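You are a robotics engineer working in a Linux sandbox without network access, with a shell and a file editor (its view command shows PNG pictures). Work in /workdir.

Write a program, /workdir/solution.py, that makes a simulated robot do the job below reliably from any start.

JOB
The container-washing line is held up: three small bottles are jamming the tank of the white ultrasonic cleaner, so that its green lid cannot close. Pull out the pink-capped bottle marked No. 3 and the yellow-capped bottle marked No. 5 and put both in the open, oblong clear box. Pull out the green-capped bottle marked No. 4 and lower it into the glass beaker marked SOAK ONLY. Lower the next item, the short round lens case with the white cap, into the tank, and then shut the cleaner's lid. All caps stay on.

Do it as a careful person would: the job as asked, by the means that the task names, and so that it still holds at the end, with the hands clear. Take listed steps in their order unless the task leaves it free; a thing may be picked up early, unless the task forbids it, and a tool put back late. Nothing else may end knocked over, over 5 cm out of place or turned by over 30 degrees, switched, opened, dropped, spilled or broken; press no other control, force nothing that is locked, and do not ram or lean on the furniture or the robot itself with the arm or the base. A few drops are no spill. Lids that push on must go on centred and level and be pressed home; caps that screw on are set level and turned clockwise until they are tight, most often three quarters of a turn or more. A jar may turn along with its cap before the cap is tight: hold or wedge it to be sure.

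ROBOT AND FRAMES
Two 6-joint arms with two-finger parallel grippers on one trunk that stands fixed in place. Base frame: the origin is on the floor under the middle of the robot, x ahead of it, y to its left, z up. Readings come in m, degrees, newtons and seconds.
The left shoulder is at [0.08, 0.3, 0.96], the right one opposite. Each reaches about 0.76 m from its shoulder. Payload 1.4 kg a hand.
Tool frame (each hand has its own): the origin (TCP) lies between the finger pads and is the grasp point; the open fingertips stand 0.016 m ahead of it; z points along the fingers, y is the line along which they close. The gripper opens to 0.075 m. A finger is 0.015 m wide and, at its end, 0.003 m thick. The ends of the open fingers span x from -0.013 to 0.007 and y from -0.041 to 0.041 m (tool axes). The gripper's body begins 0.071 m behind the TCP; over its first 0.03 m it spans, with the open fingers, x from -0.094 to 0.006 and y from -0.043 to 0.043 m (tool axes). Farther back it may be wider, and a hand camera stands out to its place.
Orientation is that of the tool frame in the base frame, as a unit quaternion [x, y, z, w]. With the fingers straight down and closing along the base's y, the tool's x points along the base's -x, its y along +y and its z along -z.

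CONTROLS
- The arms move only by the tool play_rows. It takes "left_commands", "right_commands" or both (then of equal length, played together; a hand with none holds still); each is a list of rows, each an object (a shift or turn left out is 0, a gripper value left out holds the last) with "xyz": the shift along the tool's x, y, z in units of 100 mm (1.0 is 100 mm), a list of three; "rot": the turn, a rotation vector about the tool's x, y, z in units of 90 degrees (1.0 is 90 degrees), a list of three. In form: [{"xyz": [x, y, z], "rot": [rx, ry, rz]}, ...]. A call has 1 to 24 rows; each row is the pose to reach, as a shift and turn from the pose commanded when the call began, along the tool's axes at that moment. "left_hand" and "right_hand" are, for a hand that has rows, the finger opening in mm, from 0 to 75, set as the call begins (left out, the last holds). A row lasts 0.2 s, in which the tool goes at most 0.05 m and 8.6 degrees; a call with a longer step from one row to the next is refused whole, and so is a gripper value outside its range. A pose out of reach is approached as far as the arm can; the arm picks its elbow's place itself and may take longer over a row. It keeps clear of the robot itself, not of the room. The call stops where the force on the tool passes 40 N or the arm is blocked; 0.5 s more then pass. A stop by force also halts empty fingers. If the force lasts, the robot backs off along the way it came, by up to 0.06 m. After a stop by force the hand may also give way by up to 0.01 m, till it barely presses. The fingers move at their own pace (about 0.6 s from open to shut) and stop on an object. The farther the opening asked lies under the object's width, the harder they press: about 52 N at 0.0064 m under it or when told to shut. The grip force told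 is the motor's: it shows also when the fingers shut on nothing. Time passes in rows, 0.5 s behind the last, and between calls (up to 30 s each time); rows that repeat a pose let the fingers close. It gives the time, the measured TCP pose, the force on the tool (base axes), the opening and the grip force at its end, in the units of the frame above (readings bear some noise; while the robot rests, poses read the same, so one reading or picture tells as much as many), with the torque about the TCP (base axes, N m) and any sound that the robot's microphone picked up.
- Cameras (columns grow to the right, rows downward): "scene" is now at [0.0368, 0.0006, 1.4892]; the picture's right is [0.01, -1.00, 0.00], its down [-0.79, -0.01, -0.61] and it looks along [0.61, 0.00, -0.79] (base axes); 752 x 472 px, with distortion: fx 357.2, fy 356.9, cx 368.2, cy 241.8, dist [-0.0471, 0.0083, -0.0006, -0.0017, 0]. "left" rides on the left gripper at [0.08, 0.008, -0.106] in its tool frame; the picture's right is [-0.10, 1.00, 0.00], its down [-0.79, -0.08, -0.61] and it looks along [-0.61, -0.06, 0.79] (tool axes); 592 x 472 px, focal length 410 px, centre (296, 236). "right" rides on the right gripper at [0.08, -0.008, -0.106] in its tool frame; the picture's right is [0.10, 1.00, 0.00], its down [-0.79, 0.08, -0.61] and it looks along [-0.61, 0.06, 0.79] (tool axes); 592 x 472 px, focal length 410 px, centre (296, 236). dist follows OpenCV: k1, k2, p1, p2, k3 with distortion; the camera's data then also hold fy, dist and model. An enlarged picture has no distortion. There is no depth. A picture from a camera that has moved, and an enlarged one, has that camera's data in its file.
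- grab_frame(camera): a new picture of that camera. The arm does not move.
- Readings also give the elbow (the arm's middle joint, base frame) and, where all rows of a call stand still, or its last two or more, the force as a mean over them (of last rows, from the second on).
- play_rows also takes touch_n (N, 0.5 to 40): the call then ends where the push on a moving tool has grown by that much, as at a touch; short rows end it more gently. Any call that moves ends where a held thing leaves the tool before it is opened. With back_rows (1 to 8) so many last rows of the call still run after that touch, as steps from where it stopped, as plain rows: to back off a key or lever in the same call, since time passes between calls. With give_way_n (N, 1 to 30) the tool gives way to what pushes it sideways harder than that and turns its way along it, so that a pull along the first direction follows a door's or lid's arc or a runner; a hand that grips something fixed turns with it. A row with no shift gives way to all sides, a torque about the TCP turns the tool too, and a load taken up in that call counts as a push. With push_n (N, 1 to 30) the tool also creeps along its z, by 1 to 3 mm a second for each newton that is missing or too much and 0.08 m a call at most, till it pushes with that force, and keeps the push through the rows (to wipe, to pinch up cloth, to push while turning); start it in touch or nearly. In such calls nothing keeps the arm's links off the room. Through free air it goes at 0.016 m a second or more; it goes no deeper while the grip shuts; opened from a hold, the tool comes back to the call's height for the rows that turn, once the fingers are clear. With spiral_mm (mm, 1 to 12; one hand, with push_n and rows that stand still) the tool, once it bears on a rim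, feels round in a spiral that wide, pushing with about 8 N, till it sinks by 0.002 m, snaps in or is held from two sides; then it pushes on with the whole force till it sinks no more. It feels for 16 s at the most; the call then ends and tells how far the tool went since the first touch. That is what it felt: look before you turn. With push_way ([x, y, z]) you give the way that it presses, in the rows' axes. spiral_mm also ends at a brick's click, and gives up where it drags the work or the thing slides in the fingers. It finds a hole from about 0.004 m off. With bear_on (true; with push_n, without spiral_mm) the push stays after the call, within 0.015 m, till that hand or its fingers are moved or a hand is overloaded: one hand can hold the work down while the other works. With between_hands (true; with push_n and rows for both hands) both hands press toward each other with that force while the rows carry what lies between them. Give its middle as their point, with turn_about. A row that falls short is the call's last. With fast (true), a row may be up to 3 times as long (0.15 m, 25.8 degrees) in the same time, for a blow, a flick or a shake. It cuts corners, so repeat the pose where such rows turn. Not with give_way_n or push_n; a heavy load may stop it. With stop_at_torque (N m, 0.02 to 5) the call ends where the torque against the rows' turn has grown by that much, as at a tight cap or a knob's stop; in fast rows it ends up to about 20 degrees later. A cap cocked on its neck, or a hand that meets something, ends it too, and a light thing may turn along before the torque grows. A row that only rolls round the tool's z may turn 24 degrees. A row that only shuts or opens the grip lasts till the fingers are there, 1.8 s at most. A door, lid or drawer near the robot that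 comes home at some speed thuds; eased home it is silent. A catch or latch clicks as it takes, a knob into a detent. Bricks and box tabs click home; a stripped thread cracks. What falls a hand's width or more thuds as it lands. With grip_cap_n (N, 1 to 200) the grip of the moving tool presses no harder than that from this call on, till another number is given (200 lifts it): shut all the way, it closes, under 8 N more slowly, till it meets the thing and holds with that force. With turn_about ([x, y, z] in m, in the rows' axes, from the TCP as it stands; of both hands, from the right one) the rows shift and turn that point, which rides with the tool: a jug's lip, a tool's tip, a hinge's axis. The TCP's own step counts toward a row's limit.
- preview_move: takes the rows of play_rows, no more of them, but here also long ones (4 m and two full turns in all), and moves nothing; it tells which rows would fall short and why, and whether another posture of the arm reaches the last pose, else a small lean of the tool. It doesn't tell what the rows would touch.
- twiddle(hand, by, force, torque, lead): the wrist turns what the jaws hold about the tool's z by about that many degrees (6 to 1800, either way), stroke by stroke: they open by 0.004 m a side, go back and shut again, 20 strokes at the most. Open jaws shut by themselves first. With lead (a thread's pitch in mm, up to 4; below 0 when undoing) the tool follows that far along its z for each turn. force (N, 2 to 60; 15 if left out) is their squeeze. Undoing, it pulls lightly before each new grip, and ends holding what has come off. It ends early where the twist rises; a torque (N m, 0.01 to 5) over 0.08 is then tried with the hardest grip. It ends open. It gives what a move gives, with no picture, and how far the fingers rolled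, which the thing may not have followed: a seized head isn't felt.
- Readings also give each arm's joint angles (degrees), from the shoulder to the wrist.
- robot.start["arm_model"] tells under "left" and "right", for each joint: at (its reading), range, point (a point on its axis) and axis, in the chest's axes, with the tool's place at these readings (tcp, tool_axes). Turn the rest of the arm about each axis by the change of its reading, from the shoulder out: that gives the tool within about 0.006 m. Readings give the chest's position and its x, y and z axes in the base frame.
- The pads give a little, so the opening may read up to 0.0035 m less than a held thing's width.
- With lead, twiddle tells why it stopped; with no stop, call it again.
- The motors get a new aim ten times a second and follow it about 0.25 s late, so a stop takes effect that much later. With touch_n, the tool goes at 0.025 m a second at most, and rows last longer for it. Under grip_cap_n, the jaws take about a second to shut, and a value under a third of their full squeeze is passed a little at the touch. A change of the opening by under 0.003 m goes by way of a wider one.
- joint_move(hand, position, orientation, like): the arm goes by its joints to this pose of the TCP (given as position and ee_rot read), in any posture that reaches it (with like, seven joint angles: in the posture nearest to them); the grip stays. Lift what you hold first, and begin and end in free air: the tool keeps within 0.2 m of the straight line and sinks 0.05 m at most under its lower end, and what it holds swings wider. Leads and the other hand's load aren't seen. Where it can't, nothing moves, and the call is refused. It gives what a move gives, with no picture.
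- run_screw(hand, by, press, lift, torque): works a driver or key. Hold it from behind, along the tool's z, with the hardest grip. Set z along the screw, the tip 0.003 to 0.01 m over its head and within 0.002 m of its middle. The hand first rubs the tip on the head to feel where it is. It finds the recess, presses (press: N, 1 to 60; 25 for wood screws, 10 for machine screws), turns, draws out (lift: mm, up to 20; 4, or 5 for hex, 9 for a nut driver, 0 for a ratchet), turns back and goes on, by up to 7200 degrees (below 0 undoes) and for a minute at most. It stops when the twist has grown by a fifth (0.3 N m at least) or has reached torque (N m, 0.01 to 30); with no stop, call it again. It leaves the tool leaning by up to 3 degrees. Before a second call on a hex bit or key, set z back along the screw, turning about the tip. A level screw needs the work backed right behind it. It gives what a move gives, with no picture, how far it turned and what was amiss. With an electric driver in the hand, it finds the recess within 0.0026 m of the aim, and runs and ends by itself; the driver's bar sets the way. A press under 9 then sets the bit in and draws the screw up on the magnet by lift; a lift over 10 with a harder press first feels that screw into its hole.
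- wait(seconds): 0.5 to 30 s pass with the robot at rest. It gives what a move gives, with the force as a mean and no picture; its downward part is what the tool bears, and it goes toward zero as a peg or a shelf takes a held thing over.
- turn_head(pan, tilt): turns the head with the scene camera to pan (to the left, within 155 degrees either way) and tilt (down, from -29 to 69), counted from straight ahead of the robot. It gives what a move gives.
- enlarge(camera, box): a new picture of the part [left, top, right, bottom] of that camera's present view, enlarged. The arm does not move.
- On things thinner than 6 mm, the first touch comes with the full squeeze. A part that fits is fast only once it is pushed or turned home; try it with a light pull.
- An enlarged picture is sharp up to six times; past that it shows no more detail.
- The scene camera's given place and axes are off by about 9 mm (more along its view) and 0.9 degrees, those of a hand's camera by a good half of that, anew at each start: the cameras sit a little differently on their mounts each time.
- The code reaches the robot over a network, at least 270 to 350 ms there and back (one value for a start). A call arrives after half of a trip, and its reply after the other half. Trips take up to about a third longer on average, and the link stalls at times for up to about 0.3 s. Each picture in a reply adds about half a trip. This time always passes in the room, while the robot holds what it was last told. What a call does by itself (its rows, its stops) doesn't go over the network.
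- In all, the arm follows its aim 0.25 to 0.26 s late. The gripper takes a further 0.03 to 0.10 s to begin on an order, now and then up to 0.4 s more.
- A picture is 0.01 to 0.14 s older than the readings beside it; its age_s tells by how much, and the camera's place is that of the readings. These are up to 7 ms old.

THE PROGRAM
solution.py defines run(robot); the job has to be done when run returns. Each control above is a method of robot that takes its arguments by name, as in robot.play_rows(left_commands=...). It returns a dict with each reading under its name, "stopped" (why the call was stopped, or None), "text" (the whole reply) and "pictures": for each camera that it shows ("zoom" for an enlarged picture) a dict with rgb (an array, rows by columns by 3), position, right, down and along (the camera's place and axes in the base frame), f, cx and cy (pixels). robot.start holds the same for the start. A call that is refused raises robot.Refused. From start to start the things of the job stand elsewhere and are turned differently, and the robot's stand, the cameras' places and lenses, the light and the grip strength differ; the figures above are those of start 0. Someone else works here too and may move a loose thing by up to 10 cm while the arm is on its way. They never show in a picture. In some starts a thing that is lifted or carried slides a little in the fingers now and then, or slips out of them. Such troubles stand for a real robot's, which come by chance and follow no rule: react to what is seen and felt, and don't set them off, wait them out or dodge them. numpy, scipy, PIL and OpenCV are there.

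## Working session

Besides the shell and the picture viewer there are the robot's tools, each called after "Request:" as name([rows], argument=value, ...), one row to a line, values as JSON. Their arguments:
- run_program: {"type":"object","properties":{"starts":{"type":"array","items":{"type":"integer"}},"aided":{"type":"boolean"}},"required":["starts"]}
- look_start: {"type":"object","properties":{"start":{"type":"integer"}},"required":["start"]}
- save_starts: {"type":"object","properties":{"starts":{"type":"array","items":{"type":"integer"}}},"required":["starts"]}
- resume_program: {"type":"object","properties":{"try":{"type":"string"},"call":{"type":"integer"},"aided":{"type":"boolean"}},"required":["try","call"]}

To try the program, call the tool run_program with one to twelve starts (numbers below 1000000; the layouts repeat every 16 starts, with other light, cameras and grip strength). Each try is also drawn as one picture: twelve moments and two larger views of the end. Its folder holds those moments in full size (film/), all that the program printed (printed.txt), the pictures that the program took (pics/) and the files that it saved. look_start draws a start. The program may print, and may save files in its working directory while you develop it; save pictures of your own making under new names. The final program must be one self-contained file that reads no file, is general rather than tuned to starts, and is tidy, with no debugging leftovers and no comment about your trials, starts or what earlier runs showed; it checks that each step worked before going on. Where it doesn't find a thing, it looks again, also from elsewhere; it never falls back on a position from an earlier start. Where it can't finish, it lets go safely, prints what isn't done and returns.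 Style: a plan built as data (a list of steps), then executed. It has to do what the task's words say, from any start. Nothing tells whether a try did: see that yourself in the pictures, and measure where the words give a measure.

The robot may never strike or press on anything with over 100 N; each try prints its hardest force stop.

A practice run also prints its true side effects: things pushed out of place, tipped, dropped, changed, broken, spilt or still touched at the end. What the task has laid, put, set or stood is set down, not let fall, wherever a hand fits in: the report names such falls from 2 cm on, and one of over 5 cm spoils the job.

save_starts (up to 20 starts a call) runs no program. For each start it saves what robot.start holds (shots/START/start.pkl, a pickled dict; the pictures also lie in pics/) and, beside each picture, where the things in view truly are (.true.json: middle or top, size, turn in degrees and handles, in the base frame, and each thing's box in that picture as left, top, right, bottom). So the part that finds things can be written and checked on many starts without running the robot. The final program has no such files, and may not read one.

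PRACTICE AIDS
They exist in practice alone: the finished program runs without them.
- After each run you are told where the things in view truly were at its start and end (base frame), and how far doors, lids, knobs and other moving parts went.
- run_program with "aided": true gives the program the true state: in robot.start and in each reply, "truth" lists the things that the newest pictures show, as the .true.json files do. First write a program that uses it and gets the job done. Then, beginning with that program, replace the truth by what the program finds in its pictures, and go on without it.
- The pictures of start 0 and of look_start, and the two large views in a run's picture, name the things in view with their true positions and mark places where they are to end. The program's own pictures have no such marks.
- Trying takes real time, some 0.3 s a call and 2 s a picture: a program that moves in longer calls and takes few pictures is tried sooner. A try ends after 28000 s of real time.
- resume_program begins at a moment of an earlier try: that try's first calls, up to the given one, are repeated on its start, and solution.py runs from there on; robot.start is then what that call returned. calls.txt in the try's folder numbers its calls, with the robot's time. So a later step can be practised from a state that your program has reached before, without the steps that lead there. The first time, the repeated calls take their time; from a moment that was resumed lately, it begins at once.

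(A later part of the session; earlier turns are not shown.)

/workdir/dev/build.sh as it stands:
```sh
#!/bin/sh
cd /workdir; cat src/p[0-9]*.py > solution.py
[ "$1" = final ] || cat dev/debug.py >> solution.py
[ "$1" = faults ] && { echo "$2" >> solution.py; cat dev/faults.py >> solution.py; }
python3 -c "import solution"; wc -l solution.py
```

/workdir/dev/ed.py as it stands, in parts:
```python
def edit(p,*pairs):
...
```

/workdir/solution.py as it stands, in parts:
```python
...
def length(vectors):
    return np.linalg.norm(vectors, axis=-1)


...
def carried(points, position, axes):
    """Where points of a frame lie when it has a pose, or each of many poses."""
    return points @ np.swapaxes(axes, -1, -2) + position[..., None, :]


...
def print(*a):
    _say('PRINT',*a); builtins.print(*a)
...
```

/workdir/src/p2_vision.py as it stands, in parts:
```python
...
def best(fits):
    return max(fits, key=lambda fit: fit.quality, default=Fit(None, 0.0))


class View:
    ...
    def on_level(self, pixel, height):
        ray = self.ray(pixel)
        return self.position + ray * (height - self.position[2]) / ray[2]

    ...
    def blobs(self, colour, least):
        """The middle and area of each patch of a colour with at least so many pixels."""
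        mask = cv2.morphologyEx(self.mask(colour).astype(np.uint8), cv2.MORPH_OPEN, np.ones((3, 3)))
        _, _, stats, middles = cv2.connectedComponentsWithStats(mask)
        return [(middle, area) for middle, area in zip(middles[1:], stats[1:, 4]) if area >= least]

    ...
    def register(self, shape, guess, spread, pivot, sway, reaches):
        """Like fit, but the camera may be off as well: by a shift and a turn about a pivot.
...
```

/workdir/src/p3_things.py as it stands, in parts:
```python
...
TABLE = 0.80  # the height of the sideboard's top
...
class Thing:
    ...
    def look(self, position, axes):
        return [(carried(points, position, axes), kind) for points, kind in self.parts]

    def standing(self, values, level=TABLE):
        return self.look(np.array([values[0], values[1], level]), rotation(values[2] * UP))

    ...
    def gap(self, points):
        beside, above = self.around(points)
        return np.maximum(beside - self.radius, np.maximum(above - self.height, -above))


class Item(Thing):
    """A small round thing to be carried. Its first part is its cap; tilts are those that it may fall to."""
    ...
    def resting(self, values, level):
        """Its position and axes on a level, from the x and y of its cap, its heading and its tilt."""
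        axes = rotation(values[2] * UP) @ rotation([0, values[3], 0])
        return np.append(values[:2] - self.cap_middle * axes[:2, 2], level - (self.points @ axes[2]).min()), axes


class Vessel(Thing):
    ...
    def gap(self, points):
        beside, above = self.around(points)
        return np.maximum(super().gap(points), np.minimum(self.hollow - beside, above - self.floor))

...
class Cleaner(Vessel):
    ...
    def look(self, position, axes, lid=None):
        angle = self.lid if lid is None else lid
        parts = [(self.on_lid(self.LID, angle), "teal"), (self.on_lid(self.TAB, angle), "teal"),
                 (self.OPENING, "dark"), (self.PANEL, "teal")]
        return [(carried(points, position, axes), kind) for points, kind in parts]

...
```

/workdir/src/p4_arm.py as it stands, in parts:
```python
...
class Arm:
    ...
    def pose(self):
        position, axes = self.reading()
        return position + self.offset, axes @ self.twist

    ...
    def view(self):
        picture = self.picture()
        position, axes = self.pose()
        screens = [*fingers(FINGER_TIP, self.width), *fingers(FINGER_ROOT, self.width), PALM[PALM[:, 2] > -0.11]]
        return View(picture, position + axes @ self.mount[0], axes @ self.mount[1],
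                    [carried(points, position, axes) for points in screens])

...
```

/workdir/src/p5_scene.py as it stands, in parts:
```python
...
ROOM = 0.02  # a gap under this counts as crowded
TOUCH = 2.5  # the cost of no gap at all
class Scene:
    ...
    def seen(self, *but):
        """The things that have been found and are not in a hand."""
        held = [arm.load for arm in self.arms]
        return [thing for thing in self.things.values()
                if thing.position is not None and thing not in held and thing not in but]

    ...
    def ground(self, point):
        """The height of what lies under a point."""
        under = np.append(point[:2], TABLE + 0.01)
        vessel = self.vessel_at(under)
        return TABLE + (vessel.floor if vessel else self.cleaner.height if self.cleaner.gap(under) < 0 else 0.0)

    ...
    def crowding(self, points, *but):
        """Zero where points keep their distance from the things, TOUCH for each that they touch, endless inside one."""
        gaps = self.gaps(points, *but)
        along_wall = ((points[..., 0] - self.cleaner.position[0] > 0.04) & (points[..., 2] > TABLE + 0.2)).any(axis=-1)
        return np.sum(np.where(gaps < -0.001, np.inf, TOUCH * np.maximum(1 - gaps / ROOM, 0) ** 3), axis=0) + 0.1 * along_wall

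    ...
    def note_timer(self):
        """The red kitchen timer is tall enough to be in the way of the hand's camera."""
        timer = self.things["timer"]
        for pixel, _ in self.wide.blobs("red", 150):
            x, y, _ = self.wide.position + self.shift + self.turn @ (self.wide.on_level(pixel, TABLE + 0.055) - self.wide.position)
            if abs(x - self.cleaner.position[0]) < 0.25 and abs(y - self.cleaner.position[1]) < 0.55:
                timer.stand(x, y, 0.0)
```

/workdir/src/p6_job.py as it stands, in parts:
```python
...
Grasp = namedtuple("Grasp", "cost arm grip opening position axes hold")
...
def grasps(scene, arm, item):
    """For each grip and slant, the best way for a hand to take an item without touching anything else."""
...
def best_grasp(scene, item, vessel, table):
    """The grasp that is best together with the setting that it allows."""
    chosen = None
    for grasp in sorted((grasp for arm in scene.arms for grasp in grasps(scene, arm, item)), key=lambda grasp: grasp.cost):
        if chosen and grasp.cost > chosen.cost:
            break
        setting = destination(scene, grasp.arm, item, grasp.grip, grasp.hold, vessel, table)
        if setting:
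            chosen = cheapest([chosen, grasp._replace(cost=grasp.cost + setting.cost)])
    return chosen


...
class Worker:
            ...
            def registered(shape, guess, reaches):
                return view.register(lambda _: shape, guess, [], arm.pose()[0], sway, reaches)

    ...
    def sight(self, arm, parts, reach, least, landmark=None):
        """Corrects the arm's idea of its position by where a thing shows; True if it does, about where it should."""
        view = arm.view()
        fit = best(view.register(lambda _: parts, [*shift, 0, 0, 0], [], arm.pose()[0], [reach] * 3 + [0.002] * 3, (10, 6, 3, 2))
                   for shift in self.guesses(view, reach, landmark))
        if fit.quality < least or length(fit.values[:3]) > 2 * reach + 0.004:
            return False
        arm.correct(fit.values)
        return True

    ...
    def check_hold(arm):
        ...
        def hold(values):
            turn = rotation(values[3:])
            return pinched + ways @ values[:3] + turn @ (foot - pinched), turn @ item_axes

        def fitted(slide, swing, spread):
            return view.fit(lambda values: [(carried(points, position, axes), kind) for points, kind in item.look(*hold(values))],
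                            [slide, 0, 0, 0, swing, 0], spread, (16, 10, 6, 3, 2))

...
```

Request:
run_program(starts=[30013,41006,52011,63007,74003,85010,96005,107016])

```text
start 30013: the program ran to its end; ended at 352 s after 180 calls; force stops 0; side effects: none; picture: runs/035_start30013/film.png
truly, at the start (base frame, m): travel bottle middle [0.65, -0.012, 0.902], turned -90.0 degrees; travel box middle [0.634, 0.164, 0.83], turned -97.0 degrees; travel bottle middle [0.65, -0.06, 0.902], turned -90.0 degrees; travel bottle middle [0.65, -0.108, 0.902], turned -90.0 degrees; soaking beaker middle [0.464, -0.223, 0.847], turned 39.0 degrees; lens case middle [0.49, -0.14, 0.818], turned -90.0 degrees; ultrasonic cleaner middle [0.652, -0.06, 0.859], turned -90.0 degrees; ultrasonic cleaner lid middle [0.717, -0.06, 0.99], turned to 88.0 degrees (shut 0.0, open 105.0); dial middle [0.52, -0.43, 0.848], turned to 0.0 degrees (shut 0.0, open 355.0); kitchen timer middle [0.52, -0.43, 0.817], turned -90.0 degrees; lens case cap middle [0.49, -0.14, 0.833], turned -90.0 degrees; sponge middle [0.52, 0.44, 0.816]; ultrasonic cleaner start key middle [0.582, -0.104, 0.853], slid to -0.0 (shut 0.0, open 0.002); travel bottle cap middle [0.65, -0.108, 0.935], turned -90.0 degrees; ultrasonic cleaner time key middle [0.582, -0.016, 0.853], slid to -0.0 (shut 0.0, open 0.002); spray bottle trigger middle [0.713, 0.32, 1.025], turned to -0.0 degrees (shut 0.0, open 20.0)
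truly, at the end (base frame, m): travel bottle middle [0.63, 0.132, 0.844], turned -43.0 degrees; travel box middle [0.634, 0.164, 0.83], turned -97.0 degrees; travel bottle middle [0.639, 0.195, 0.844], turned -34.0 degrees; soaking beaker middle [0.463, -0.223, 0.847], turned 39.0 degrees; ultrasonic cleaner middle [0.652, -0.06, 0.859], turned -90.0 degrees; ultrasonic cleaner lid middle [0.65, -0.06, 0.924], turned to -0.0 degrees (shut 0.0, open 105.0); travel bottle cap middle [0.462, -0.221, 0.877], turned -98.0 degrees; dial middle [0.52, -0.43, 0.848], turned to 0.0 degrees (shut 0.0, open 355.0); sponge middle [0.52, 0.44, 0.816]; kitchen timer middle [0.52, -0.43, 0.817], turned -90.0 degrees
truly, parts that move: ultrasonic cleaner lid turns from 0 (shut) to 105 (open) degrees: 88 at the start, -0 to 88 on the way, -0 at the end; dial turns from 0 (shut) to 355 (open) degrees: 0 at the start, 0 to 0 on the way, 0 at the end; ultrasonic cleaner start key slides from 0 (shut) to 2 (open) mm: -0 at the start, -0 to -0 on the way, -0 at the end; ultrasonic cleaner time key slides from 0 (shut) to 2 (open) mm: -0 at the start, -0 to -0 on the way, -0 at the end; spray bottle trigger turns from 0 (shut) to 20 (open) degrees: -0 at the start, -0 to -0 on the way, -0 at the end; top sideboard drawer slides from 0 (shut) to 308 (open) mm: 0 at the start, 0 to 0 on the way, 0 at the end
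The job is done.

start 41006: the program ran to its end; ended at 337 s after 179 calls; force stops 0; side effects: none; picture: runs/035_start41006/film.png
truly, at the start (base frame, m): travel bottle middle [0.65, 0.038, 0.902], turned -90.0 degrees; travel box middle [0.525, 0.196, 0.83], turned -150.0 degrees; travel bottle middle [0.65, -0.01, 0.902], turned -90.0 degrees; travel bottle middle [0.65, -0.058, 0.902], turned -90.0 degrees; soaking beaker middle [0.62, -0.34, 0.847], turned 104.0 degrees; lens case middle [0.49, -0.09, 0.818], turned -90.0 degrees; ultrasonic cleaner middle [0.652, -0.01, 0.859], turned -90.0 degrees; ultrasonic cleaner lid middle [0.717, -0.01, 0.99], turned to 88.0 degrees (shut 0.0, open 105.0); dial middle [0.52, -0.38, 0.848], turned to 0.0 degrees (shut 0.0, open 355.0); kitchen timer middle [0.52, -0.38, 0.817], turned -90.0 degrees; lens case cap middle [0.49, -0.09, 0.833], turned -90.0 degrees; sponge middle [0.52, 0.49, 0.816]; ultrasonic cleaner start key middle [0.582, -0.054, 0.853], slid to -0.0 (shut 0.0, open 0.002); ultrasonic cleaner time key middle [0.582, 0.034, 0.853], slid to -0.0 (shut 0.0, open 0.002); travel bottle cap middle [0.65, -0.058, 0.935], turned -90.0 degrees; spray bottle trigger middle [0.713, 0.37, 1.025], turned to -0.0 degrees (shut 0.0, open 20.0)
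truly, at the end (base frame, m): travel bottle middle [0.549, 0.212, 0.844], turned -34.0 degrees; travel box middle [0.525, 0.196, 0.83], turned -150.0 degrees; travel bottle middle [0.499, 0.181, 0.844], turned -35.0 degrees; soaking beaker middle [0.62, -0.34, 0.847], turned 104.0 degrees; ultrasonic cleaner middle [0.652, -0.01, 0.859], turned -90.0 degrees; ultrasonic cleaner lid middle [0.65, -0.01, 0.924], turned to -0.0 degrees (shut 0.0, open 105.0); dial middle [0.52, -0.38, 0.848], turned to 0.0 degrees (shut 0.0, open 355.0); kitchen timer middle [0.52, -0.38, 0.817], turned -90.0 degrees; sponge middle [0.52, 0.49, 0.816]; travel bottle cap middle [0.499, 0.181, 0.877], turned -35.0 degrees; travel bottle cap middle [0.549, 0.212, 0.877], turned -34.0 degrees; travel bottle cap middle [0.617, -0.337, 0.877], turned -139.0 degrees; spray bottle trigger middle [0.713, 0.37, 1.025], turned to -0.0 degrees (shut 0.0, open 20.0)
truly, parts that move: ultrasonic cleaner lid turns from 0 (shut) to 105 (open) degrees: 88 at the start, -0 to 88 on the way, -0 at the end; dial turns from 0 (shut) to 355 (open) degrees: 0 at the start, 0 to 0 on the way, 0 at the end; ultrasonic cleaner start key slides from 0 (shut) to 2 (open) mm: -0 at the start, -0 to -0 on the way, -0 at the end; ultrasonic cleaner time key slides from 0 (shut) to 2 (open) mm: -0 at the start, -0 to -0 on the way, -0 at the end; spray bottle trigger turns from 0 (shut) to 20 (open) degrees: -0 at the start, -0 to -0 on the way, -0 at the end; top sideboard drawer slides from 0 (shut) to 308 (open) mm: 0 at the start, 0 to 0 on the way, 0 at the end
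The job is done.

start 52011: the program ran to its end; ended at 371 s after 191 calls; force stops 0; side effects: none; picture: runs/035_start52011/film.png
truly, at the start (base frame, m): travel bottle middle [0.65, 0.038, 0.902], turned -90.0 degrees; travel box middle [0.689, 0.256, 0.83], turned 169.0 degrees; travel bottle middle [0.65, -0.01, 0.902], turned -90.0 degrees; travel bottle middle [0.65, -0.058, 0.902], turned -90.0 degrees; soaking beaker middle [0.482, -0.194, 0.847], turned -145.0 degrees; ultrasonic cleaner middle [0.652, -0.01, 0.859], turned -90.0 degrees; ultrasonic cleaner lid middle [0.717, -0.01, 0.99], turned to 88.0 degrees (shut 0.0, open 105.0); dial middle [0.52, -0.38, 0.848], turned to 0.0 degrees (shut 0.0, open 355.0); kitchen timer middle [0.52, -0.38, 0.817], turned -90.0 degrees; lens case cap middle [0.49, -0.09, 0.833], turned -90.0 degrees; sponge middle [0.52, 0.49, 0.816]; ultrasonic cleaner start key middle [0.582, -0.054, 0.853], slid to -0.0 (shut 0.0, open 0.002); ultrasonic cleaner time key middle [0.582, 0.034, 0.853], slid to -0.0 (shut 0.0, open 0.002); spray bottle trigger middle [0.713, 0.37, 1.025], turned to -0.0 degrees (shut 0.0, open 20.0); travel bottle cap middle [0.65, -0.058, 0.935], turned -90.0 degrees; kitchen roll middle [0.75, -0.38, 0.915], turned -90.0 degrees
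truly, at the end (base frame, m): travel bottle middle [0.711, 0.249, 0.844], turned -25.0 degrees; travel box middle [0.689, 0.256, 0.83], turned 169.0 degrees; travel bottle middle [0.662, 0.256, 0.844], turned -26.0 degrees; travel bottle middle [0.479, -0.196, 0.844], turned -106.0 degrees; soaking beaker middle [0.482, -0.194, 0.847], turned -145.0 degrees; ultrasonic cleaner middle [0.652, -0.01, 0.859], turned -90.0 degrees; ultrasonic cleaner lid middle [0.65, -0.01, 0.924], turned to -0.0 degrees (shut 0.0, open 105.0); dial middle [0.52, -0.38, 0.848], turned to 0.0 degrees (shut 0.0, open 355.0); kitchen timer middle [0.52, -0.38, 0.817], turned -90.0 degrees; sponge middle [0.52, 0.49, 0.816]; travel bottle cap middle [0.479, -0.196, 0.877], turned -106.0 degrees; travel bottle cap middle [0.662, 0.256, 0.877], turned -26.0 degrees; spray bottle trigger middle [0.713, 0.37, 1.025], turned to -0.0 degrees (shut 0.0, open 20.0)
truly, parts that move: ultrasonic cleaner lid turns from 0 (shut) to 105 (open) degrees: 88 at the start, -0 to 88 on the way, -0 at the end; dial turns from 0 (shut) to 355 (open) degrees: 0 at the start, 0 to 0 on the way, 0 at the end; ultrasonic cleaner start key slides from 0 (shut) to 2 (open) mm: -0 at the start, -0 to -0 on the way, -0 at the end; ultrasonic cleaner time key slides from 0 (shut) to 2 (open) mm: -0 at the start, -0 to -0 on the way, -0 at the end; spray bottle trigger turns from 0 (shut) to 20 (open) degrees: -0 at the start, -0 to -0 on the way, -0 at the end; top sideboard drawer slides from 0 (shut) to 308 (open) mm: 0 at the start, 0 to 0 on the way, 0 at the end
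The job is done.

start 63007: the program ran to its end; ended at 345 s after 180 calls; force stops 0; side effects: none; picture: runs/035_start63007/film.png
truly, at the start (base frame, m): travel bottle middle [0.65, 0.088, 0.902], turned -90.0 degrees; travel box middle [0.487, 0.395, 0.83], turned -173.0 degrees; travel bottle middle [0.65, 0.04, 0.902], turned -90.0 degrees; travel bottle middle [0.65, -0.008, 0.902], turned -90.0 degrees; soaking beaker middle [0.496, -0.182, 0.847], turned -104.0 degrees; ultrasonic cleaner middle [0.652, 0.04, 0.859], turned -90.0 degrees; ultrasonic cleaner lid middle [0.717, 0.04, 0.99], turned to 88.0 degrees (shut 0.0, open 105.0); dial middle [0.52, -0.33, 0.848], turned to 0.0 degrees (shut 0.0, open 355.0); kitchen timer middle [0.52, -0.33, 0.817], turned -90.0 degrees; sponge middle [0.52, 0.54, 0.816]; lens case cap middle [0.49, -0.04, 0.833], turned -90.0 degrees; ultrasonic cleaner time key middle [0.582, 0.084, 0.853], slid to -0.0 (shut 0.0, open 0.002); travel bottle cap middle [0.65, 0.088, 0.935], turned -90.0 degrees; ultrasonic cleaner start key middle [0.582, -0.004, 0.853], slid to -0.0 (shut 0.0, open 0.002); kitchen roll middle [0.75, -0.33, 0.915], turned -90.0 degrees; top sideboard drawer middle [0.561, 0.11, 0.631], slid to 0.0 (shut 0.0, open 0.308)
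truly, at the end (base frame, m): travel bottle middle [0.526, 0.395, 0.844], turned -11.0 degrees; travel box middle [0.487, 0.395, 0.83], turned -173.0 degrees; travel bottle middle [0.485, 0.388, 0.844], turned -18.0 degrees; travel bottle middle [0.493, -0.186, 0.844], turned -114.0 degrees; soaking beaker middle [0.496, -0.182, 0.847], turned -104.0 degrees; ultrasonic cleaner middle [0.651, 0.04, 0.859], turned -91.0 degrees; ultrasonic cleaner lid middle [0.649, 0.04, 0.924], turned to -0.0 degrees (shut 0.0, open 105.0); travel bottle cap middle [0.485, 0.388, 0.877], turned -18.0 degrees; travel bottle cap middle [0.526, 0.395, 0.877], turned -11.0 degrees; dial middle [0.52, -0.33, 0.848], turned to 0.0 degrees (shut 0.0, open 355.0); kitchen timer middle [0.52, -0.33, 0.817], turned -90.0 degrees; sponge middle [0.52, 0.54, 0.816]; travel bottle cap middle [0.493, -0.186, 0.877], turned -114.0 degrees; spray bottle trigger middle [0.713, 0.42, 1.025], turned to -0.0 degrees (shut 0.0, open 20.0)
truly, parts that move: ultrasonic cleaner lid turns from 0 (shut) to 105 (open) degrees: 88 at the start, -0 to 88 on the way, -0 at the end; dial turns from 0 (shut) to 355 (open) degrees: 0 at the start, 0 to 0 on the way, 0 at the end; ultrasonic cleaner time key slides from 0 (shut) to 2 (open) mm: -0 at the start, -0 to -0 on the way, -0 at the end; ultrasonic cleaner start key slides from 0 (shut) to 2 (open) mm: -0 at the start, -0 to -0 on the way, -0 at the end; top sideboard drawer slides from 0 (shut) to 308 (open) mm: 0 at the start, 0 to 0 on the way, 0 at the end; spray bottle trigger turns from 0 (shut) to 20 (open) degrees: -0 at the start, -0 to -0 on the way, -0 at the end; kitchen scale tare button slides from 0 (shut) to 2 (open) mm: -0 at the start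, -0 to -0 on the way, -0 at the end
The job is done.

start 74003: the program ran to its end; ended at 371 s after 184 calls; force stops 0; side effects: none; picture: runs/035_start74003/film.png
truly, at the start (base frame, m): travel bottle middle [0.65, 0.088, 0.902], turned -90.0 degrees; travel box middle [0.556, 0.274, 0.83], turned 14.0 degrees; travel bottle middle [0.65, 0.04, 0.902], turned -90.0 degrees; travel bottle middle [0.65, -0.008, 0.902], turned -90.0 degrees; soaking beaker middle [0.495, -0.147, 0.847], turned 76.0 degrees; ultrasonic cleaner middle [0.652, 0.04, 0.859], turned -90.0 degrees; ultrasonic cleaner lid middle [0.717, 0.04, 0.99], turned to 88.0 degrees (shut 0.0, open 105.0); dial middle [0.52, -0.33, 0.848], turned to 0.0 degrees (shut 0.0, open 355.0); kitchen timer middle [0.52, -0.33, 0.817], turned -90.0 degrees; sponge middle [0.52, 0.54, 0.816]; lens case cap middle [0.49, -0.04, 0.833], turned -90.0 degrees; ultrasonic cleaner time key middle [0.582, 0.084, 0.853], slid to -0.0 (shut 0.0, open 0.002); travel bottle cap middle [0.65, 0.088, 0.935], turned -90.0 degrees; ultrasonic cleaner start key middle [0.582, -0.004, 0.853], slid to -0.0 (shut 0.0, open 0.002); kitchen roll middle [0.75, -0.33, 0.915], turned -90.0 degrees; top sideboard drawer middle [0.561, 0.11, 0.631], slid to 0.0 (shut 0.0, open 0.308)
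truly, at the end (base frame, m): travel bottle middle [0.588, 0.277, 0.844], turned -44.0 degrees; travel box middle [0.556, 0.274, 0.83], turned 14.0 degrees; travel bottle middle [0.54, 0.264, 0.844], turned -43.0 degrees; travel bottle middle [0.503, -0.141, 0.844], turned -113.0 degrees; soaking beaker middle [0.493, -0.146, 0.847], turned 75.0 degrees; ultrasonic cleaner middle [0.651, 0.04, 0.859], turned -90.0 degrees; ultrasonic cleaner lid middle [0.65, 0.04, 0.924], turned to -0.0 degrees (shut 0.0, open 105.0); dial middle [0.52, -0.33, 0.848], turned to 0.0 degrees (shut 0.0, open 355.0); kitchen timer middle [0.52, -0.33, 0.817], turned -90.0 degrees; travel bottle cap middle [0.54, 0.264, 0.877], turned -43.0 degrees; sponge middle [0.52, 0.54, 0.816]; travel bottle cap middle [0.588, 0.277, 0.877], turned -44.0 degrees; travel bottle cap middle [0.503, -0.141, 0.877], turned -113.0 degrees
truly, parts that move: ultrasonic cleaner lid turns from 0 (shut) to 105 (open) degrees: 88 at the start, -0 to 88 on the way, -0 at the end; dial turns from 0 (shut) to 355 (open) degrees: 0 at the start, 0 to 0 on the way, 0 at the end; ultrasonic cleaner time key slides from 0 (shut) to 2 (open) mm: -0 at the start, -0 to -0 on the way, -0 at the end; ultrasonic cleaner start key slides from 0 (shut) to 2 (open) mm: -0 at the start, -0 to -0 on the way, -0 at the end; top sideboard drawer slides from 0 (shut) to 308 (open) mm: 0 at the start, 0 to 0 on the way, 0 at the end; spray bottle trigger turns from 0 (shut) to 20 (open) degrees: -0 at the start, -0 to -0 on the way, -0 at the end
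The job is done.

start 85010: the program ran to its end; ended at 350 s after 186 calls; force stops 0; side effects: none; picture: runs/035_start85010/film.png
truly, at the start (base frame, m): travel bottle middle [0.65, -0.012, 0.902], turned -90.0 degrees; travel box middle [0.506, 0.2, 0.83], turned -109.0 degrees; travel bottle middle [0.65, -0.06, 0.902], turned -90.0 degrees; travel bottle middle [0.65, -0.108, 0.902], turned -90.0 degrees; soaking beaker middle [0.521, -0.248, 0.847], turned 44.0 degrees; lens case middle [0.49, -0.14, 0.818], turned -90.0 degrees; ultrasonic cleaner middle [0.652, -0.06, 0.859], turned -90.0 degrees; ultrasonic cleaner lid middle [0.717, -0.06, 0.99], turned to 88.0 degrees (shut 0.0, open 105.0); dial middle [0.52, -0.43, 0.848], turned to 0.0 degrees (shut 0.0, open 355.0); kitchen timer middle [0.52, -0.43, 0.817], turned -90.0 degrees; lens case cap middle [0.49, -0.14, 0.833], turned -90.0 degrees; sponge middle [0.52, 0.44, 0.816]; ultrasonic cleaner start key middle [0.582, -0.104, 0.853], slid to -0.0 (shut 0.0, open 0.002); travel bottle cap middle [0.65, -0.108, 0.935], turned -90.0 degrees; ultrasonic cleaner time key middle [0.582, -0.016, 0.853], slid to -0.0 (shut 0.0, open 0.002); spray bottle trigger middle [0.713, 0.32, 1.025], turned to -0.0 degrees (shut 0.0, open 20.0)
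truly, at the end (base frame, m): travel bottle middle [0.518, 0.233, 0.844], turned -35.0 degrees; travel box middle [0.506, 0.2, 0.83], turned -109.0 degrees; travel bottle middle [0.497, 0.173, 0.844], turned -42.0 degrees; soaking beaker middle [0.521, -0.248, 0.847], turned 43.0 degrees; ultrasonic cleaner middle [0.652, -0.06, 0.859], turned -90.0 degrees; ultrasonic cleaner lid middle [0.65, -0.06, 0.924], turned to -0.0 degrees (shut 0.0, open 105.0); dial middle [0.52, -0.43, 0.848], turned to 0.0 degrees (shut 0.0, open 355.0); kitchen timer middle [0.52, -0.43, 0.817], turned -90.0 degrees; sponge middle [0.52, 0.44, 0.816]; travel bottle cap middle [0.517, -0.25, 0.877], turned -115.0 degrees; travel bottle cap middle [0.518, 0.233, 0.877], turned -35.0 degrees; travel bottle cap middle [0.497, 0.173, 0.877], turned -42.0 degrees; kitchen scale middle [0.465, 0.745, 0.759], turned -90.0 degrees; spray bottle trigger middle [0.713, 0.32, 1.025], turned to -0.0 degrees (shut 0.0, open 20.0)
truly, parts that move: ultrasonic cleaner lid turns from 0 (shut) to 105 (open) degrees: 88 at the start, -0 to 88 on the way, -0 at the end; dial turns from 0 (shut) to 355 (open) degrees: 0 at the start, 0 to 0 on the way, 0 at the end; ultrasonic cleaner start key slides from 0 (shut) to 2 (open) mm: -0 at the start, -0 to -0 on the way, -0 at the end; ultrasonic cleaner time key slides from 0 (shut) to 2 (open) mm: -0 at the start, -0 to -0 on the way, -0 at the end; spray bottle trigger turns from 0 (shut) to 20 (open) degrees: -0 at the start, -0 to -0 on the way, -0 at the end; top sideboard drawer slides from 0 (shut) to 308 (open) mm: 0 at the start, 0 to 0 on the way, 0 at the end
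The job is done.

start 96005: the program ran to its end; ended at 347 s after 179 calls; force stops 0; side effects: none; picture: runs/035_start96005/film.png
truly, at the start (base frame, m): travel bottle middle [0.65, -0.012, 0.902], turned -90.0 degrees; travel box middle [0.559, 0.214, 0.83], turned -16.0 degrees; travel bottle middle [0.65, -0.06, 0.902], turned -90.0 degrees; travel bottle middle [0.65, -0.108, 0.902], turned -90.0 degrees; soaking beaker middle [0.495, -0.259, 0.847], turned 80.0 degrees; lens case middle [0.49, -0.14, 0.818], turned -90.0 degrees; ultrasonic cleaner middle [0.652, -0.06, 0.859], turned -90.0 degrees; ultrasonic cleaner lid middle [0.717, -0.06, 0.99], turned to 88.0 degrees (shut 0.0, open 105.0); dial middle [0.52, -0.43, 0.848], turned to 0.0 degrees (shut 0.0, open 355.0); lens case cap middle [0.49, -0.14, 0.833], turned -90.0 degrees; kitchen timer middle [0.52, -0.43, 0.817], turned -90.0 degrees; sponge middle [0.52, 0.44, 0.816]; ultrasonic cleaner start key middle [0.582, -0.104, 0.853], slid to -0.0 (shut 0.0, open 0.002); travel bottle cap middle [0.65, -0.108, 0.935], turned -90.0 degrees; ultrasonic cleaner time key middle [0.582, -0.016, 0.853], slid to -0.0 (shut 0.0, open 0.002); spray bottle trigger middle [0.713, 0.32, 1.025], turned to -0.0 degrees (shut 0.0, open 20.0)
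truly, at the end (base frame, m): travel bottle middle [0.581, 0.203, 0.844], turned -36.0 degrees; travel box middle [0.559, 0.214, 0.83], turned -15.0 degrees; travel bottle middle [0.533, 0.214, 0.844], turned -34.0 degrees; travel bottle middle [0.493, -0.258, 0.844], turned -123.0 degrees; soaking beaker middle [0.495, -0.259, 0.847], turned 80.0 degrees; ultrasonic cleaner middle [0.652, -0.06, 0.859], turned -90.0 degrees; ultrasonic cleaner lid middle [0.65, -0.06, 0.924], turned to -0.0 degrees (shut 0.0, open 105.0); dial middle [0.52, -0.43, 0.848], turned to 0.0 degrees (shut 0.0, open 355.0); travel bottle cap middle [0.493, -0.258, 0.877], turned -123.0 degrees; kitchen timer middle [0.52, -0.43, 0.817], turned -90.0 degrees; sponge middle [0.52, 0.44, 0.816]; travel bottle cap middle [0.533, 0.214, 0.877], turned -34.0 degrees; travel bottle cap middle [0.581, 0.203, 0.877], turned -36.0 degrees; spray bottle trigger middle [0.713, 0.32, 1.025], turned to -0.0 degrees (shut 0.0, open 20.0)
truly, parts that move: ultrasonic cleaner lid turns from 0 (shut) to 105 (open) degrees: 88 at the start, -0 to 88 on the way, -0 at the end; dial turns from 0 (shut) to 355 (open) degrees: 0 at the start, 0 to 0 on the way, 0 at the end; ultrasonic cleaner start key slides from 0 (shut) to 2 (open) mm: -0 at the start, -0 to -0 on the way, -0 at the end; ultrasonic cleaner time key slides from 0 (shut) to 2 (open) mm: -0 at the start, -0 to -0 on the way, -0 at the end; spray bottle trigger turns from 0 (shut) to 20 (open) degrees: -0 at the start, -0 to -0 on the way, -0 at the end; top sideboard drawer slides from 0 (shut) to 308 (open) mm: 0 at the start, 0 to 0 on the way, 0 at the end
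The job is done.

start 107016: the program ran to its end; ended at 353 s after 182 calls; force stops 0; side effects: none; picture: runs/035_start107016/film.png
truly, at the start (base frame, m): travel bottle middle [0.65, -0.012, 0.902], turned -90.0 degrees; travel box middle [0.548, 0.231, 0.83], turned -94.0 degrees; travel bottle middle [0.65, -0.06, 0.902], turned -90.0 degrees; travel bottle middle [0.65, -0.108, 0.902], turned -90.0 degrees; soaking beaker middle [0.629, -0.258, 0.847], turned 101.0 degrees; lens case middle [0.49, -0.14, 0.818], turned -90.0 degrees; ultrasonic cleaner middle [0.652, -0.06, 0.859], turned -90.0 degrees; ultrasonic cleaner lid middle [0.717, -0.06, 0.99], turned to 88.0 degrees (shut 0.0, open 105.0); dial middle [0.52, -0.43, 0.848], turned to 0.0 degrees (shut 0.0, open 355.0); lens case cap middle [0.49, -0.14, 0.833], turned -90.0 degrees; kitchen timer middle [0.52, -0.43, 0.817], turned -90.0 degrees; sponge middle [0.52, 0.44, 0.816]; ultrasonic cleaner start key middle [0.582, -0.104, 0.853], slid to -0.0 (shut 0.0, open 0.002); travel bottle cap middle [0.65, -0.108, 0.935], turned -90.0 degrees; ultrasonic cleaner time key middle [0.582, -0.016, 0.853], slid to -0.0 (shut 0.0, open 0.002); spray bottle trigger middle [0.713, 0.32, 1.025], turned to -0.0 degrees (shut 0.0, open 20.0)
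truly, at the end (base frame, m): travel bottle middle [0.541, 0.199, 0.844], turned -34.0 degrees; travel box middle [0.548, 0.231, 0.83], turned -94.0 degrees; travel bottle middle [0.547, 0.263, 0.844], turned -34.0 degrees; soaking beaker middle [0.629, -0.255, 0.847], turned 101.0 degrees; ultrasonic cleaner middle [0.652, -0.06, 0.859], turned -90.0 degrees; ultrasonic cleaner lid middle [0.65, -0.06, 0.924], turned to -0.0 degrees (shut 0.0, open 105.0); dial middle [0.52, -0.43, 0.848], turned to 0.0 degrees (shut 0.0, open 355.0); sponge middle [0.52, 0.44, 0.816]; kitchen timer middle [0.52, -0.43, 0.817], turned -90.0 degrees; travel bottle cap middle [0.547, 0.263, 0.877], turned -34.0 degrees; travel bottle cap middle [0.541, 0.199, 0.877], turned -34.0 degrees; travel bottle cap middle [0.622, -0.253, 0.877], turned -127.0 degrees; kitchen scale middle [0.465, 0.745, 0.759], turned -90.0 degrees
truly, parts that move: ultrasonic cleaner lid turns from 0 (shut) to 105 (open) degrees: 88 at the start, -0 to 88 on the way, -0 at the end; dial turns from 0 (shut) to 355 (open) degrees: 0 at the start, 0 to 0 on the way, 0 at the end; ultrasonic cleaner start key slides from 0 (shut) to 2 (open) mm: -0 at the start, -0 to -0 on the way, -0 at the end; ultrasonic cleaner time key slides from 0 (shut) to 2 (open) mm: -0 at the start, -0 to -0 on the way, -0 at the end; spray bottle trigger turns from 0 (shut) to 20 (open) degrees: -0 at the start, -0 to -0 on the way, -0 at the end; top sideboard drawer slides from 0 (shut) to 308 (open) mm: 0 at the start, 0 to 0 on the way, 0 at the end
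The job is done.
```

```bash
cd /workdir && python3 dev/summ.py '035*' | cut -c1-400; grep -h "  bear\|SETTLE\|NOTE" runs/035_*/trace.txt | cut -c1-150
```

```text
035_start107016 
035_start30013 
035_start41006 
035_start52011 
035_start63007 
035_start74003 
035_start85010 
035_start96005 328.9 thud
find clear box 88 med 0.83 [(0.63, '007', '81'), (0.64, '007', '83'), (0.65, '007', '44'), (0.65, '007', '48')]
find beaker 64 med 0.72 [(0.65, '011', '60'), (0.66, '013', '6'), (0.67, '011', '14'), (0.67, '011', '52')]
find capped bottle 192 med 0.91 [(0.66, '010', '69'), (0.66, '010', '84'), (0.73, '010', '61'), (0.76, '016', '61')]
find lens case 64 med 0.71 [(0.63, '010', '32'), (0.63, '010', '71'), (0.64, '010', '48'), (0.64, '010', '66')]
find cleaner 72 med 0.83 [(0.78, '006', '65'), (0.78, '006', '72'), (0.78, '011', '63'), (0.78, '011', '70')]
correct 120 med 0.80 [(0.36, '003', '59'), (0.41, '011', '39'), (0.47, '005', '39'), (0.47, '016', '59')]
 338.9   bear right [ 0.5705 -0.0581  0.9235] aim-read [  0.3  -4.7 -20.6] [-0.8, 1.9, 7.8] call 177
 338.5   bear right [ 0.5695 -0.0654  0.9245] aim-read [ -2.9  -3.7 -21.5] [-0.7, 0.6, 7.1] call 175
 323.0   bear right [ 0.566  -0.0063  0.9264] aim-read [  4.4  -4.  -15.5] [-0.5, 1.7, 6.7] call 174
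 356.5   bear right [ 0.5587 -0.0095  0.9277] aim-read [  4.1  -4.3 -16.9] [-0.9, 1.8, 6.3] call 186
 331.0   bear left [0.5717 0.0257 0.9244] aim-read [  2.1   5.9 -21.6] [-2.7, -0.6, 7.0] call 175
 356.6   bear left [0.5778 0.0361 0.9279] aim-read [ -3.5   4.4 -25.7] [-1.1, -0.3, 8.1] call 179
 337.4   bear right [ 0.5628 -0.06    0.9277] aim-read [  1.4  -1.3 -16.8] [-0.9, 1.9, 6.7] call 181
 332.9   bear right [ 0.5692 -0.0601  0.9284] aim-read [  1.9  -1.9 -17. ] [-1.4, 1.4, 6.6] call 174
```

```bash
cd /workdir && dev/build.sh final && (python3 -m pyflakes solution.py 2>&1 | head); awk 'length>125{print FILENAME":"FNR": "length}' solution.py | wc -l; awk 'length>128{print FNR": "$0}' solution.py; grep -n "open(\|pickle\|truth\|print(\|import " solution.py; grep -n -i "trial\|start [0-9]\|debug\|earlier run\|TODO" solution.py; python3 - <<'E'
import ast,re,collections
src=open('/workdir/solution.py').read(); t=ast.parse(src)
names=[n.name for n in ast.walk(t) if isinstance(n,(ast.FunctionDef,ast.ClassDef))]+[x.id for n in ast.walk(t) if isinstance(n,ast.Assign) for tt in n.targets for x in ast.walk(tt) if isinstance(x,ast.Name) and x.id.isupper()]
print('unused:',[n for n in set(names) if len(re.findall(r'\b'+n+r'\b',src))<2 and not n.startswith('__')])
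E
```

```text
1526 solution.py
python3.13: No module named pyflakes
8
709:         """Moves till the tool is about that near to a pose; short corrections overshoot, so it takes new runs from a way back."""
1022:             x, y, _ = self.wide.position + self.shift + self.turn @ (self.wide.on_level(pixel, TABLE + 0.055) - self.wide.position)
1242:         fit = best(view.register(lambda _: parts, [*shift, 0, 0, 0], [], arm.pose()[0], [reach] * 3 + [0.002] * 3, (10, 6, 3, 2))
1271:             return view.fit(lambda values: [(carried(points, position, axes), kind) for points, kind in item.look(*hold(values))],
7:import itertools
8:from collections import namedtuple
10:import cv2
11:import numpy as np
12:from scipy.spatial.transform import Rotation
1505:        print(f"Trouble ({words}): {trouble}")
1524:            print("Not done: " + "; ".join(step.words for step in PLAN[index:]))
1526:    print("The job is done.")
unused: ['run']
```

View /workdir/runs/035_start74003/film.png

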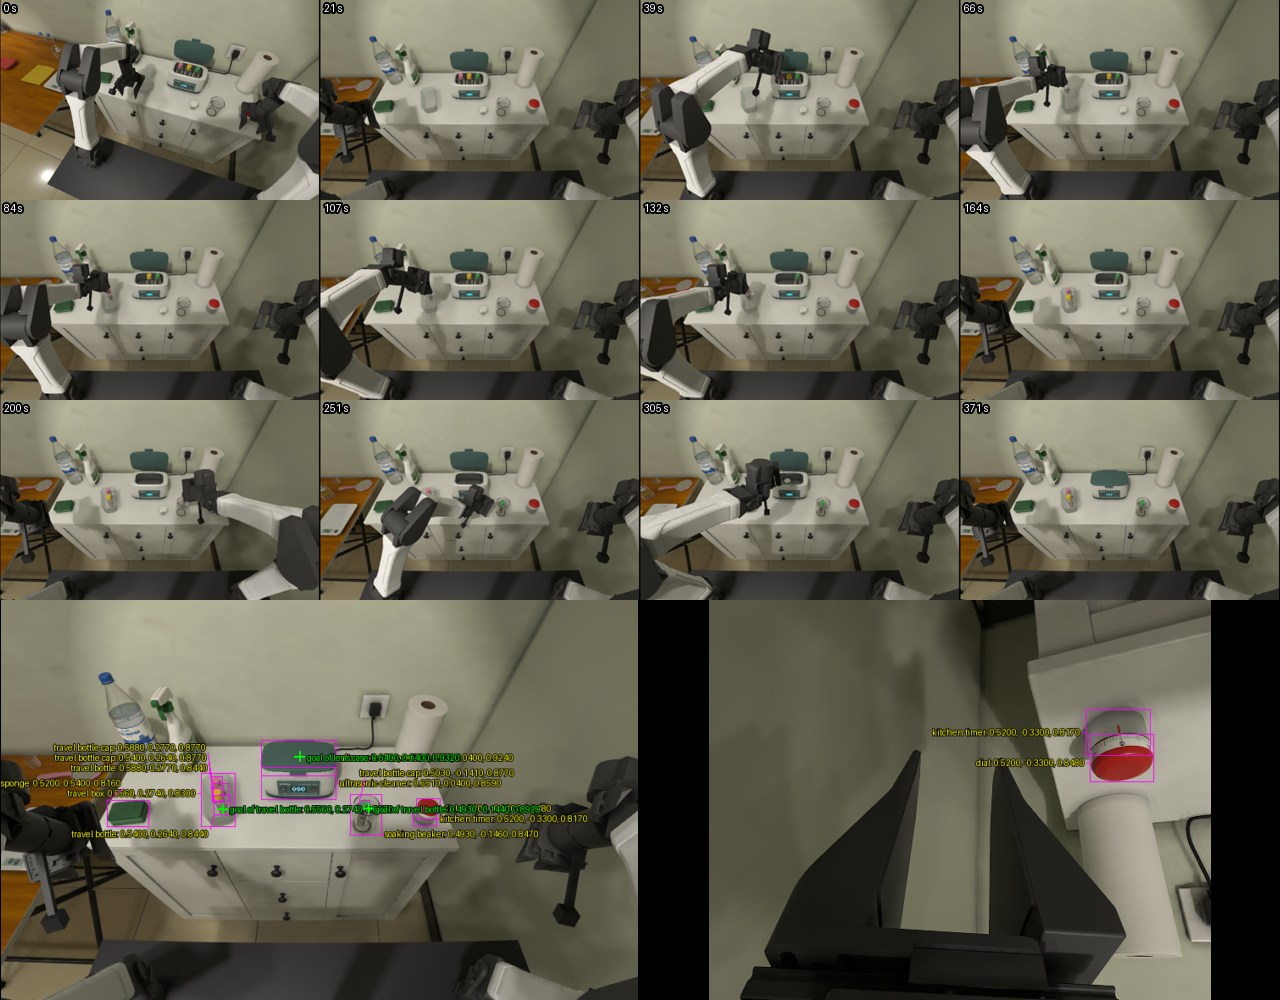

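```bash
cd /workdir && awk 'length>122{print FILENAME":"FNR": "$0}' src/p*.py
```

```text
src/p2_vision.py:179:         """Places for some rings of points on one level, within half of a middle, the likeliest first: x, y and which ring."""
src/p3_things.py:166:     return Item(f"{colour}-capped bottle", [(cap, colour), (body, "plain")], 0.017, 0.0845, grips, [30, 45, 60, 90], colour)
src/p4_arm.py:211:         """Moves till the tool is about that near to a pose; short corrections overshoot, so it takes new runs from a way back."""
src/p5_scene.py:67:         return np.array([thing.gap(points).min(axis=-1) for thing in self.seen(*but)] + [points[..., 2].min(axis=-1) - TABLE])
src/p5_scene.py:73:         return np.sum(np.where(gaps < -0.001, np.inf, TOUCH * np.maximum(1 - gaps / ROOM, 0) ** 3), axis=0) + 0.1 * along_wall
src/p5_scene.py:162:                 if standing.quality > 0.6 and (item.position is None or length(standing.values[0] - item.position) < 0.025):
src/p5_scene.py:234:             x, y, _ = self.wide.position + self.shift + self.turn @ (self.wide.on_level(pixel, TABLE + 0.055) - self.wide.position)
src/p6_job.py:33:             costs = costs[possible] + sum(scene.crowding(carried(points, positions, axes), item) for points in (hand, sides))
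src/p6_job.py:65:                 yield Grasp(costs.min(), arm, grip, opening, position, axes, ((foot - position) @ axes, axes.T @ item_axes))
src/p6_job.py:71:     for grasp in sorted((grasp for arm in scene.arms for grasp in grasps(scene, arm, item)), key=lambda grasp: grasp.cost):
src/p6_job.py:188:             rough = [registered(shape, [*shift, 0, 0, 0], (30, 20, 12, 6)) for shift in shifts for shape in (parts, coloured)]
src/p6_job.py:217:         fit = best(view.register(lambda _: parts, [*shift, 0, 0, 0], [], arm.pose()[0], [reach] * 3 + [0.002] * 3, (10, 6, 3, 2))
src/p6_job.py:246:             return view.fit(lambda values: [(carried(points, position, axes), kind) for points, kind in item.look(*hold(values))],
src/p6_job.py:314:             moved = length(vessel.position - position) > 0.008 or any(vessel.core) and abs(np.sin(vessel.yaw - yaw)) > 0.15
src/p6_job.py:367:             arm.load.position, arm.load.axes = arm.load.resting([*position[:2], 0, np.pi / 2], self.scene.ground(position))
```

```bash
cd /workdir && python3 - <<'E'
import sys; sys.path.insert(0,'dev')
from ed import edit
edit('src/p2_vision.py',('"""Places for some rings of points on one level, within half of a middle, the likeliest first: x, y and which ring."""','"""Places (x, y, which ring) for some level rings of points, within half of a middle, the likeliest first."""'))
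edit('src/p3_things.py',('''    return Item(f"{colour}-capped bottle", [(cap, colour), (body, "plain")], 0.017, 0.0845, grips, [30, 45, 60, 90], colour)''',
'''    parts = [(cap, colour), (body, "plain")]
    return Item(f"{colour}-capped bottle", parts, 0.017, 0.0845, grips, [30, 45, 60, 90], colour)'''))
edit('src/p4_arm.py',('"""Moves till the tool is about that near to a pose; short corrections overshoot, so it takes new runs from a way back."""','"""Moves till the tool is about that near to a pose; short corrections overshoot, so it takes new runs."""'))
edit('src/p5_scene.py',
("""        return np.array([thing.gap(points).min(axis=-1) for thing in self.seen(*but)] + [points[..., 2].min(axis=-1) - TABLE])""",
"""        to_table = points[..., 2].min(axis=-1) - TABLE
        return np.array([thing.gap(points).min(axis=-1) for thing in self.seen(*but)] + [to_table])"""),
("""        return np.sum(np.where(gaps < -0.001, np.inf, TOUCH * np.maximum(1 - gaps / ROOM, 0) ** 3), axis=0) + 0.1 * along_wall""",
"""        costs = np.where(gaps < -0.001, np.inf, TOUCH * np.maximum(1 - gaps / ROOM, 0) ** 3)
        return costs.sum(axis=0) + 0.1 * along_wall"""),
("""                if standing.quality > 0.6 and (item.position is None or length(standing.values[0] - item.position) < 0.025):""",
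"""                if standing.quality > 0.6 and (item.position is None
                                               or length(standing.values[0] - item.position) < 0.025):"""),
("""        timer = self.things["timer"]
        for pixel, _ in self.wide.blobs("red", 150):
            x, y, _ = self.wide.position + self.shift + self.turn @ (self.wide.on_level(pixel, TABLE + 0.055) - self.wide.position)""",
"""        timer, wide = self.things["timer"], self.wide
        for pixel, _ in wide.blobs("red", 150):
            x, y, _ = wide.position + self.shift + self.turn @ (wide.on_level(pixel, TABLE + 0.055) - wide.position)"""))
edit('src/p6_job.py',
("""            costs = costs[possible] + sum(scene.crowding(carried(points, positions, axes), item) for points in (hand, sides))""",
"""            costs = costs[possible] + sum(scene.crowding(carried(points, positions, axes), item)
                                          for points in (hand, sides))"""),
("""                yield Grasp(costs.min(), arm, grip, opening, position, axes, ((foot - position) @ axes, axes.T @ item_axes))""",
"""                hold = (foot - position) @ axes, axes.T @ item_axes
                yield Grasp(costs.min(), arm, grip, opening, position, axes, hold)"""),
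("""    chosen = None
    for grasp in sorted((grasp for arm in scene.arms for grasp in grasps(scene, arm, item)), key=lambda grasp: grasp.cost):""",
"""    options, chosen = [grasp for arm in scene.arms for grasp in grasps(scene, arm, item)], None
    for grasp in sorted(options, key=lambda option: option.cost):"""),
("""            rough = [registered(shape, [*shift, 0, 0, 0], (30, 20, 12, 6)) for shift in shifts for shape in (parts, coloured)]""",
"""            rough = [registered(shape, [*shift, 0, 0, 0], (30, 20, 12, 6))
                     for shift in shifts for shape in (parts, coloured)]"""),
("""        view = arm.view()
        fit = best(view.register(lambda _: parts, [*shift, 0, 0, 0], [], arm.pose()[0], [reach] * 3 + [0.002] * 3, (10, 6, 3, 2))""",
"""        view, sway = arm.view(), [reach] * 3 + [0.002] * 3
        fit = best(view.register(lambda _: parts, [*shift, 0, 0, 0], [], arm.pose()[0], sway, (10, 6, 3, 2))"""),
("""        def fitted(slide, swing, spread):
            return view.fit(lambda values: [(carried(points, position, axes), kind) for points, kind in item.look(*hold(values))],
                            [slide, 0, 0, 0, swing, 0], spread, (16, 10, 6, 3, 2))""",
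"""        def shape(values):
            return [(carried(points, position, axes), kind) for points, kind in item.look(*hold(values))]

        def fitted(slide, swing, spread):
            return view.fit(shape, [slide, 0, 0, 0, swing, 0], spread, (16, 10, 6, 3, 2))"""),
("""            moved = length(vessel.position - position) > 0.008 or any(vessel.core) and abs(np.sin(vessel.yaw - yaw)) > 0.15""",
"""            turned = any(vessel.core) and abs(np.sin(vessel.yaw - yaw)) > 0.15
            moved = turned or length(vessel.position - position) > 0.008"""),
("""            arm.load.position, arm.load.axes = arm.load.resting([*position[:2], 0, np.pi / 2], self.scene.ground(position))
            arm.load = None""",
"""            item, arm.load = arm.load, None
            item.position, item.axes = item.resting([*position[:2], 0, np.pi / 2], self.scene.ground(position))"""))
E
mkdir -p old/src_v2e && cp src/* old/src_v2e/ && dev/build.sh final && md5sum solution.py && tail -45 solution.py && python3 -c "
print([s%16 for s in (118000,129001,140004,151014,162007,173001+8,184010,195004+0,206013,217006,228011,239015)])"
```

```text
1536 solution.py
d1040e519f8f894ad91425c63f9b0235  solution.py

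# ---------------------------------------------------------------- the plan

TRIES = 6
Step = namedtuple("Step", "words action arguments")

PLAN = [
    Step("find the things on the sideboard", Worker.survey, {}),
    Step("put the pink-capped bottle No. 3 in the clear box", Worker.bring, {"item": "pink", "into": "box"}),
    Step("put the yellow-capped bottle No. 5 in the clear box", Worker.bring, {"item": "yellow", "into": "box"}),
    Step("lower the green-capped bottle No. 4 into the beaker", Worker.bring, {"item": "green", "into": "beaker"}),
    Step("lower the lens case into the tank", Worker.bring, {"item": "case", "into": "cleaner"}),
    Step("check that everything is in its place", Worker.review,
         {"places": {"pink": "box", "yellow": "box", "green": "beaker", "case": "cleaner"}}),
    Step("shut the cleaner's lid", Worker.shut_lid, {}),
]


def attempt(words, action, *worker, **arguments):
    """Does something once; True if it went without trouble."""
    try:
        action(*worker, **arguments)
    except Trouble as trouble:
        print(f"Trouble ({words}): {trouble}")
        return False
    return True


def carry_out(worker, step):
    """Tries a step till its own check passes; False if it never does."""
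    for _ in range(TRIES):
        if attempt(step.words, step.action, worker, **step.arguments):
            return True
        attempt("get the hands clear", worker.recover)
    return False


def run(robot):
    worker = Worker(robot)
    for index, step in enumerate(PLAN):
        if not carry_out(worker, step):
            carry_out(worker, Step("put down what is held", Worker.empty_hands, {}))
            print("Not done: " + "; ".join(step.words for step in PLAN[index:]))
            return
    print("The job is done.")
[0, 9, 4, 6, 7, 1, 10, 12, 13, 14, 11, 7]
```

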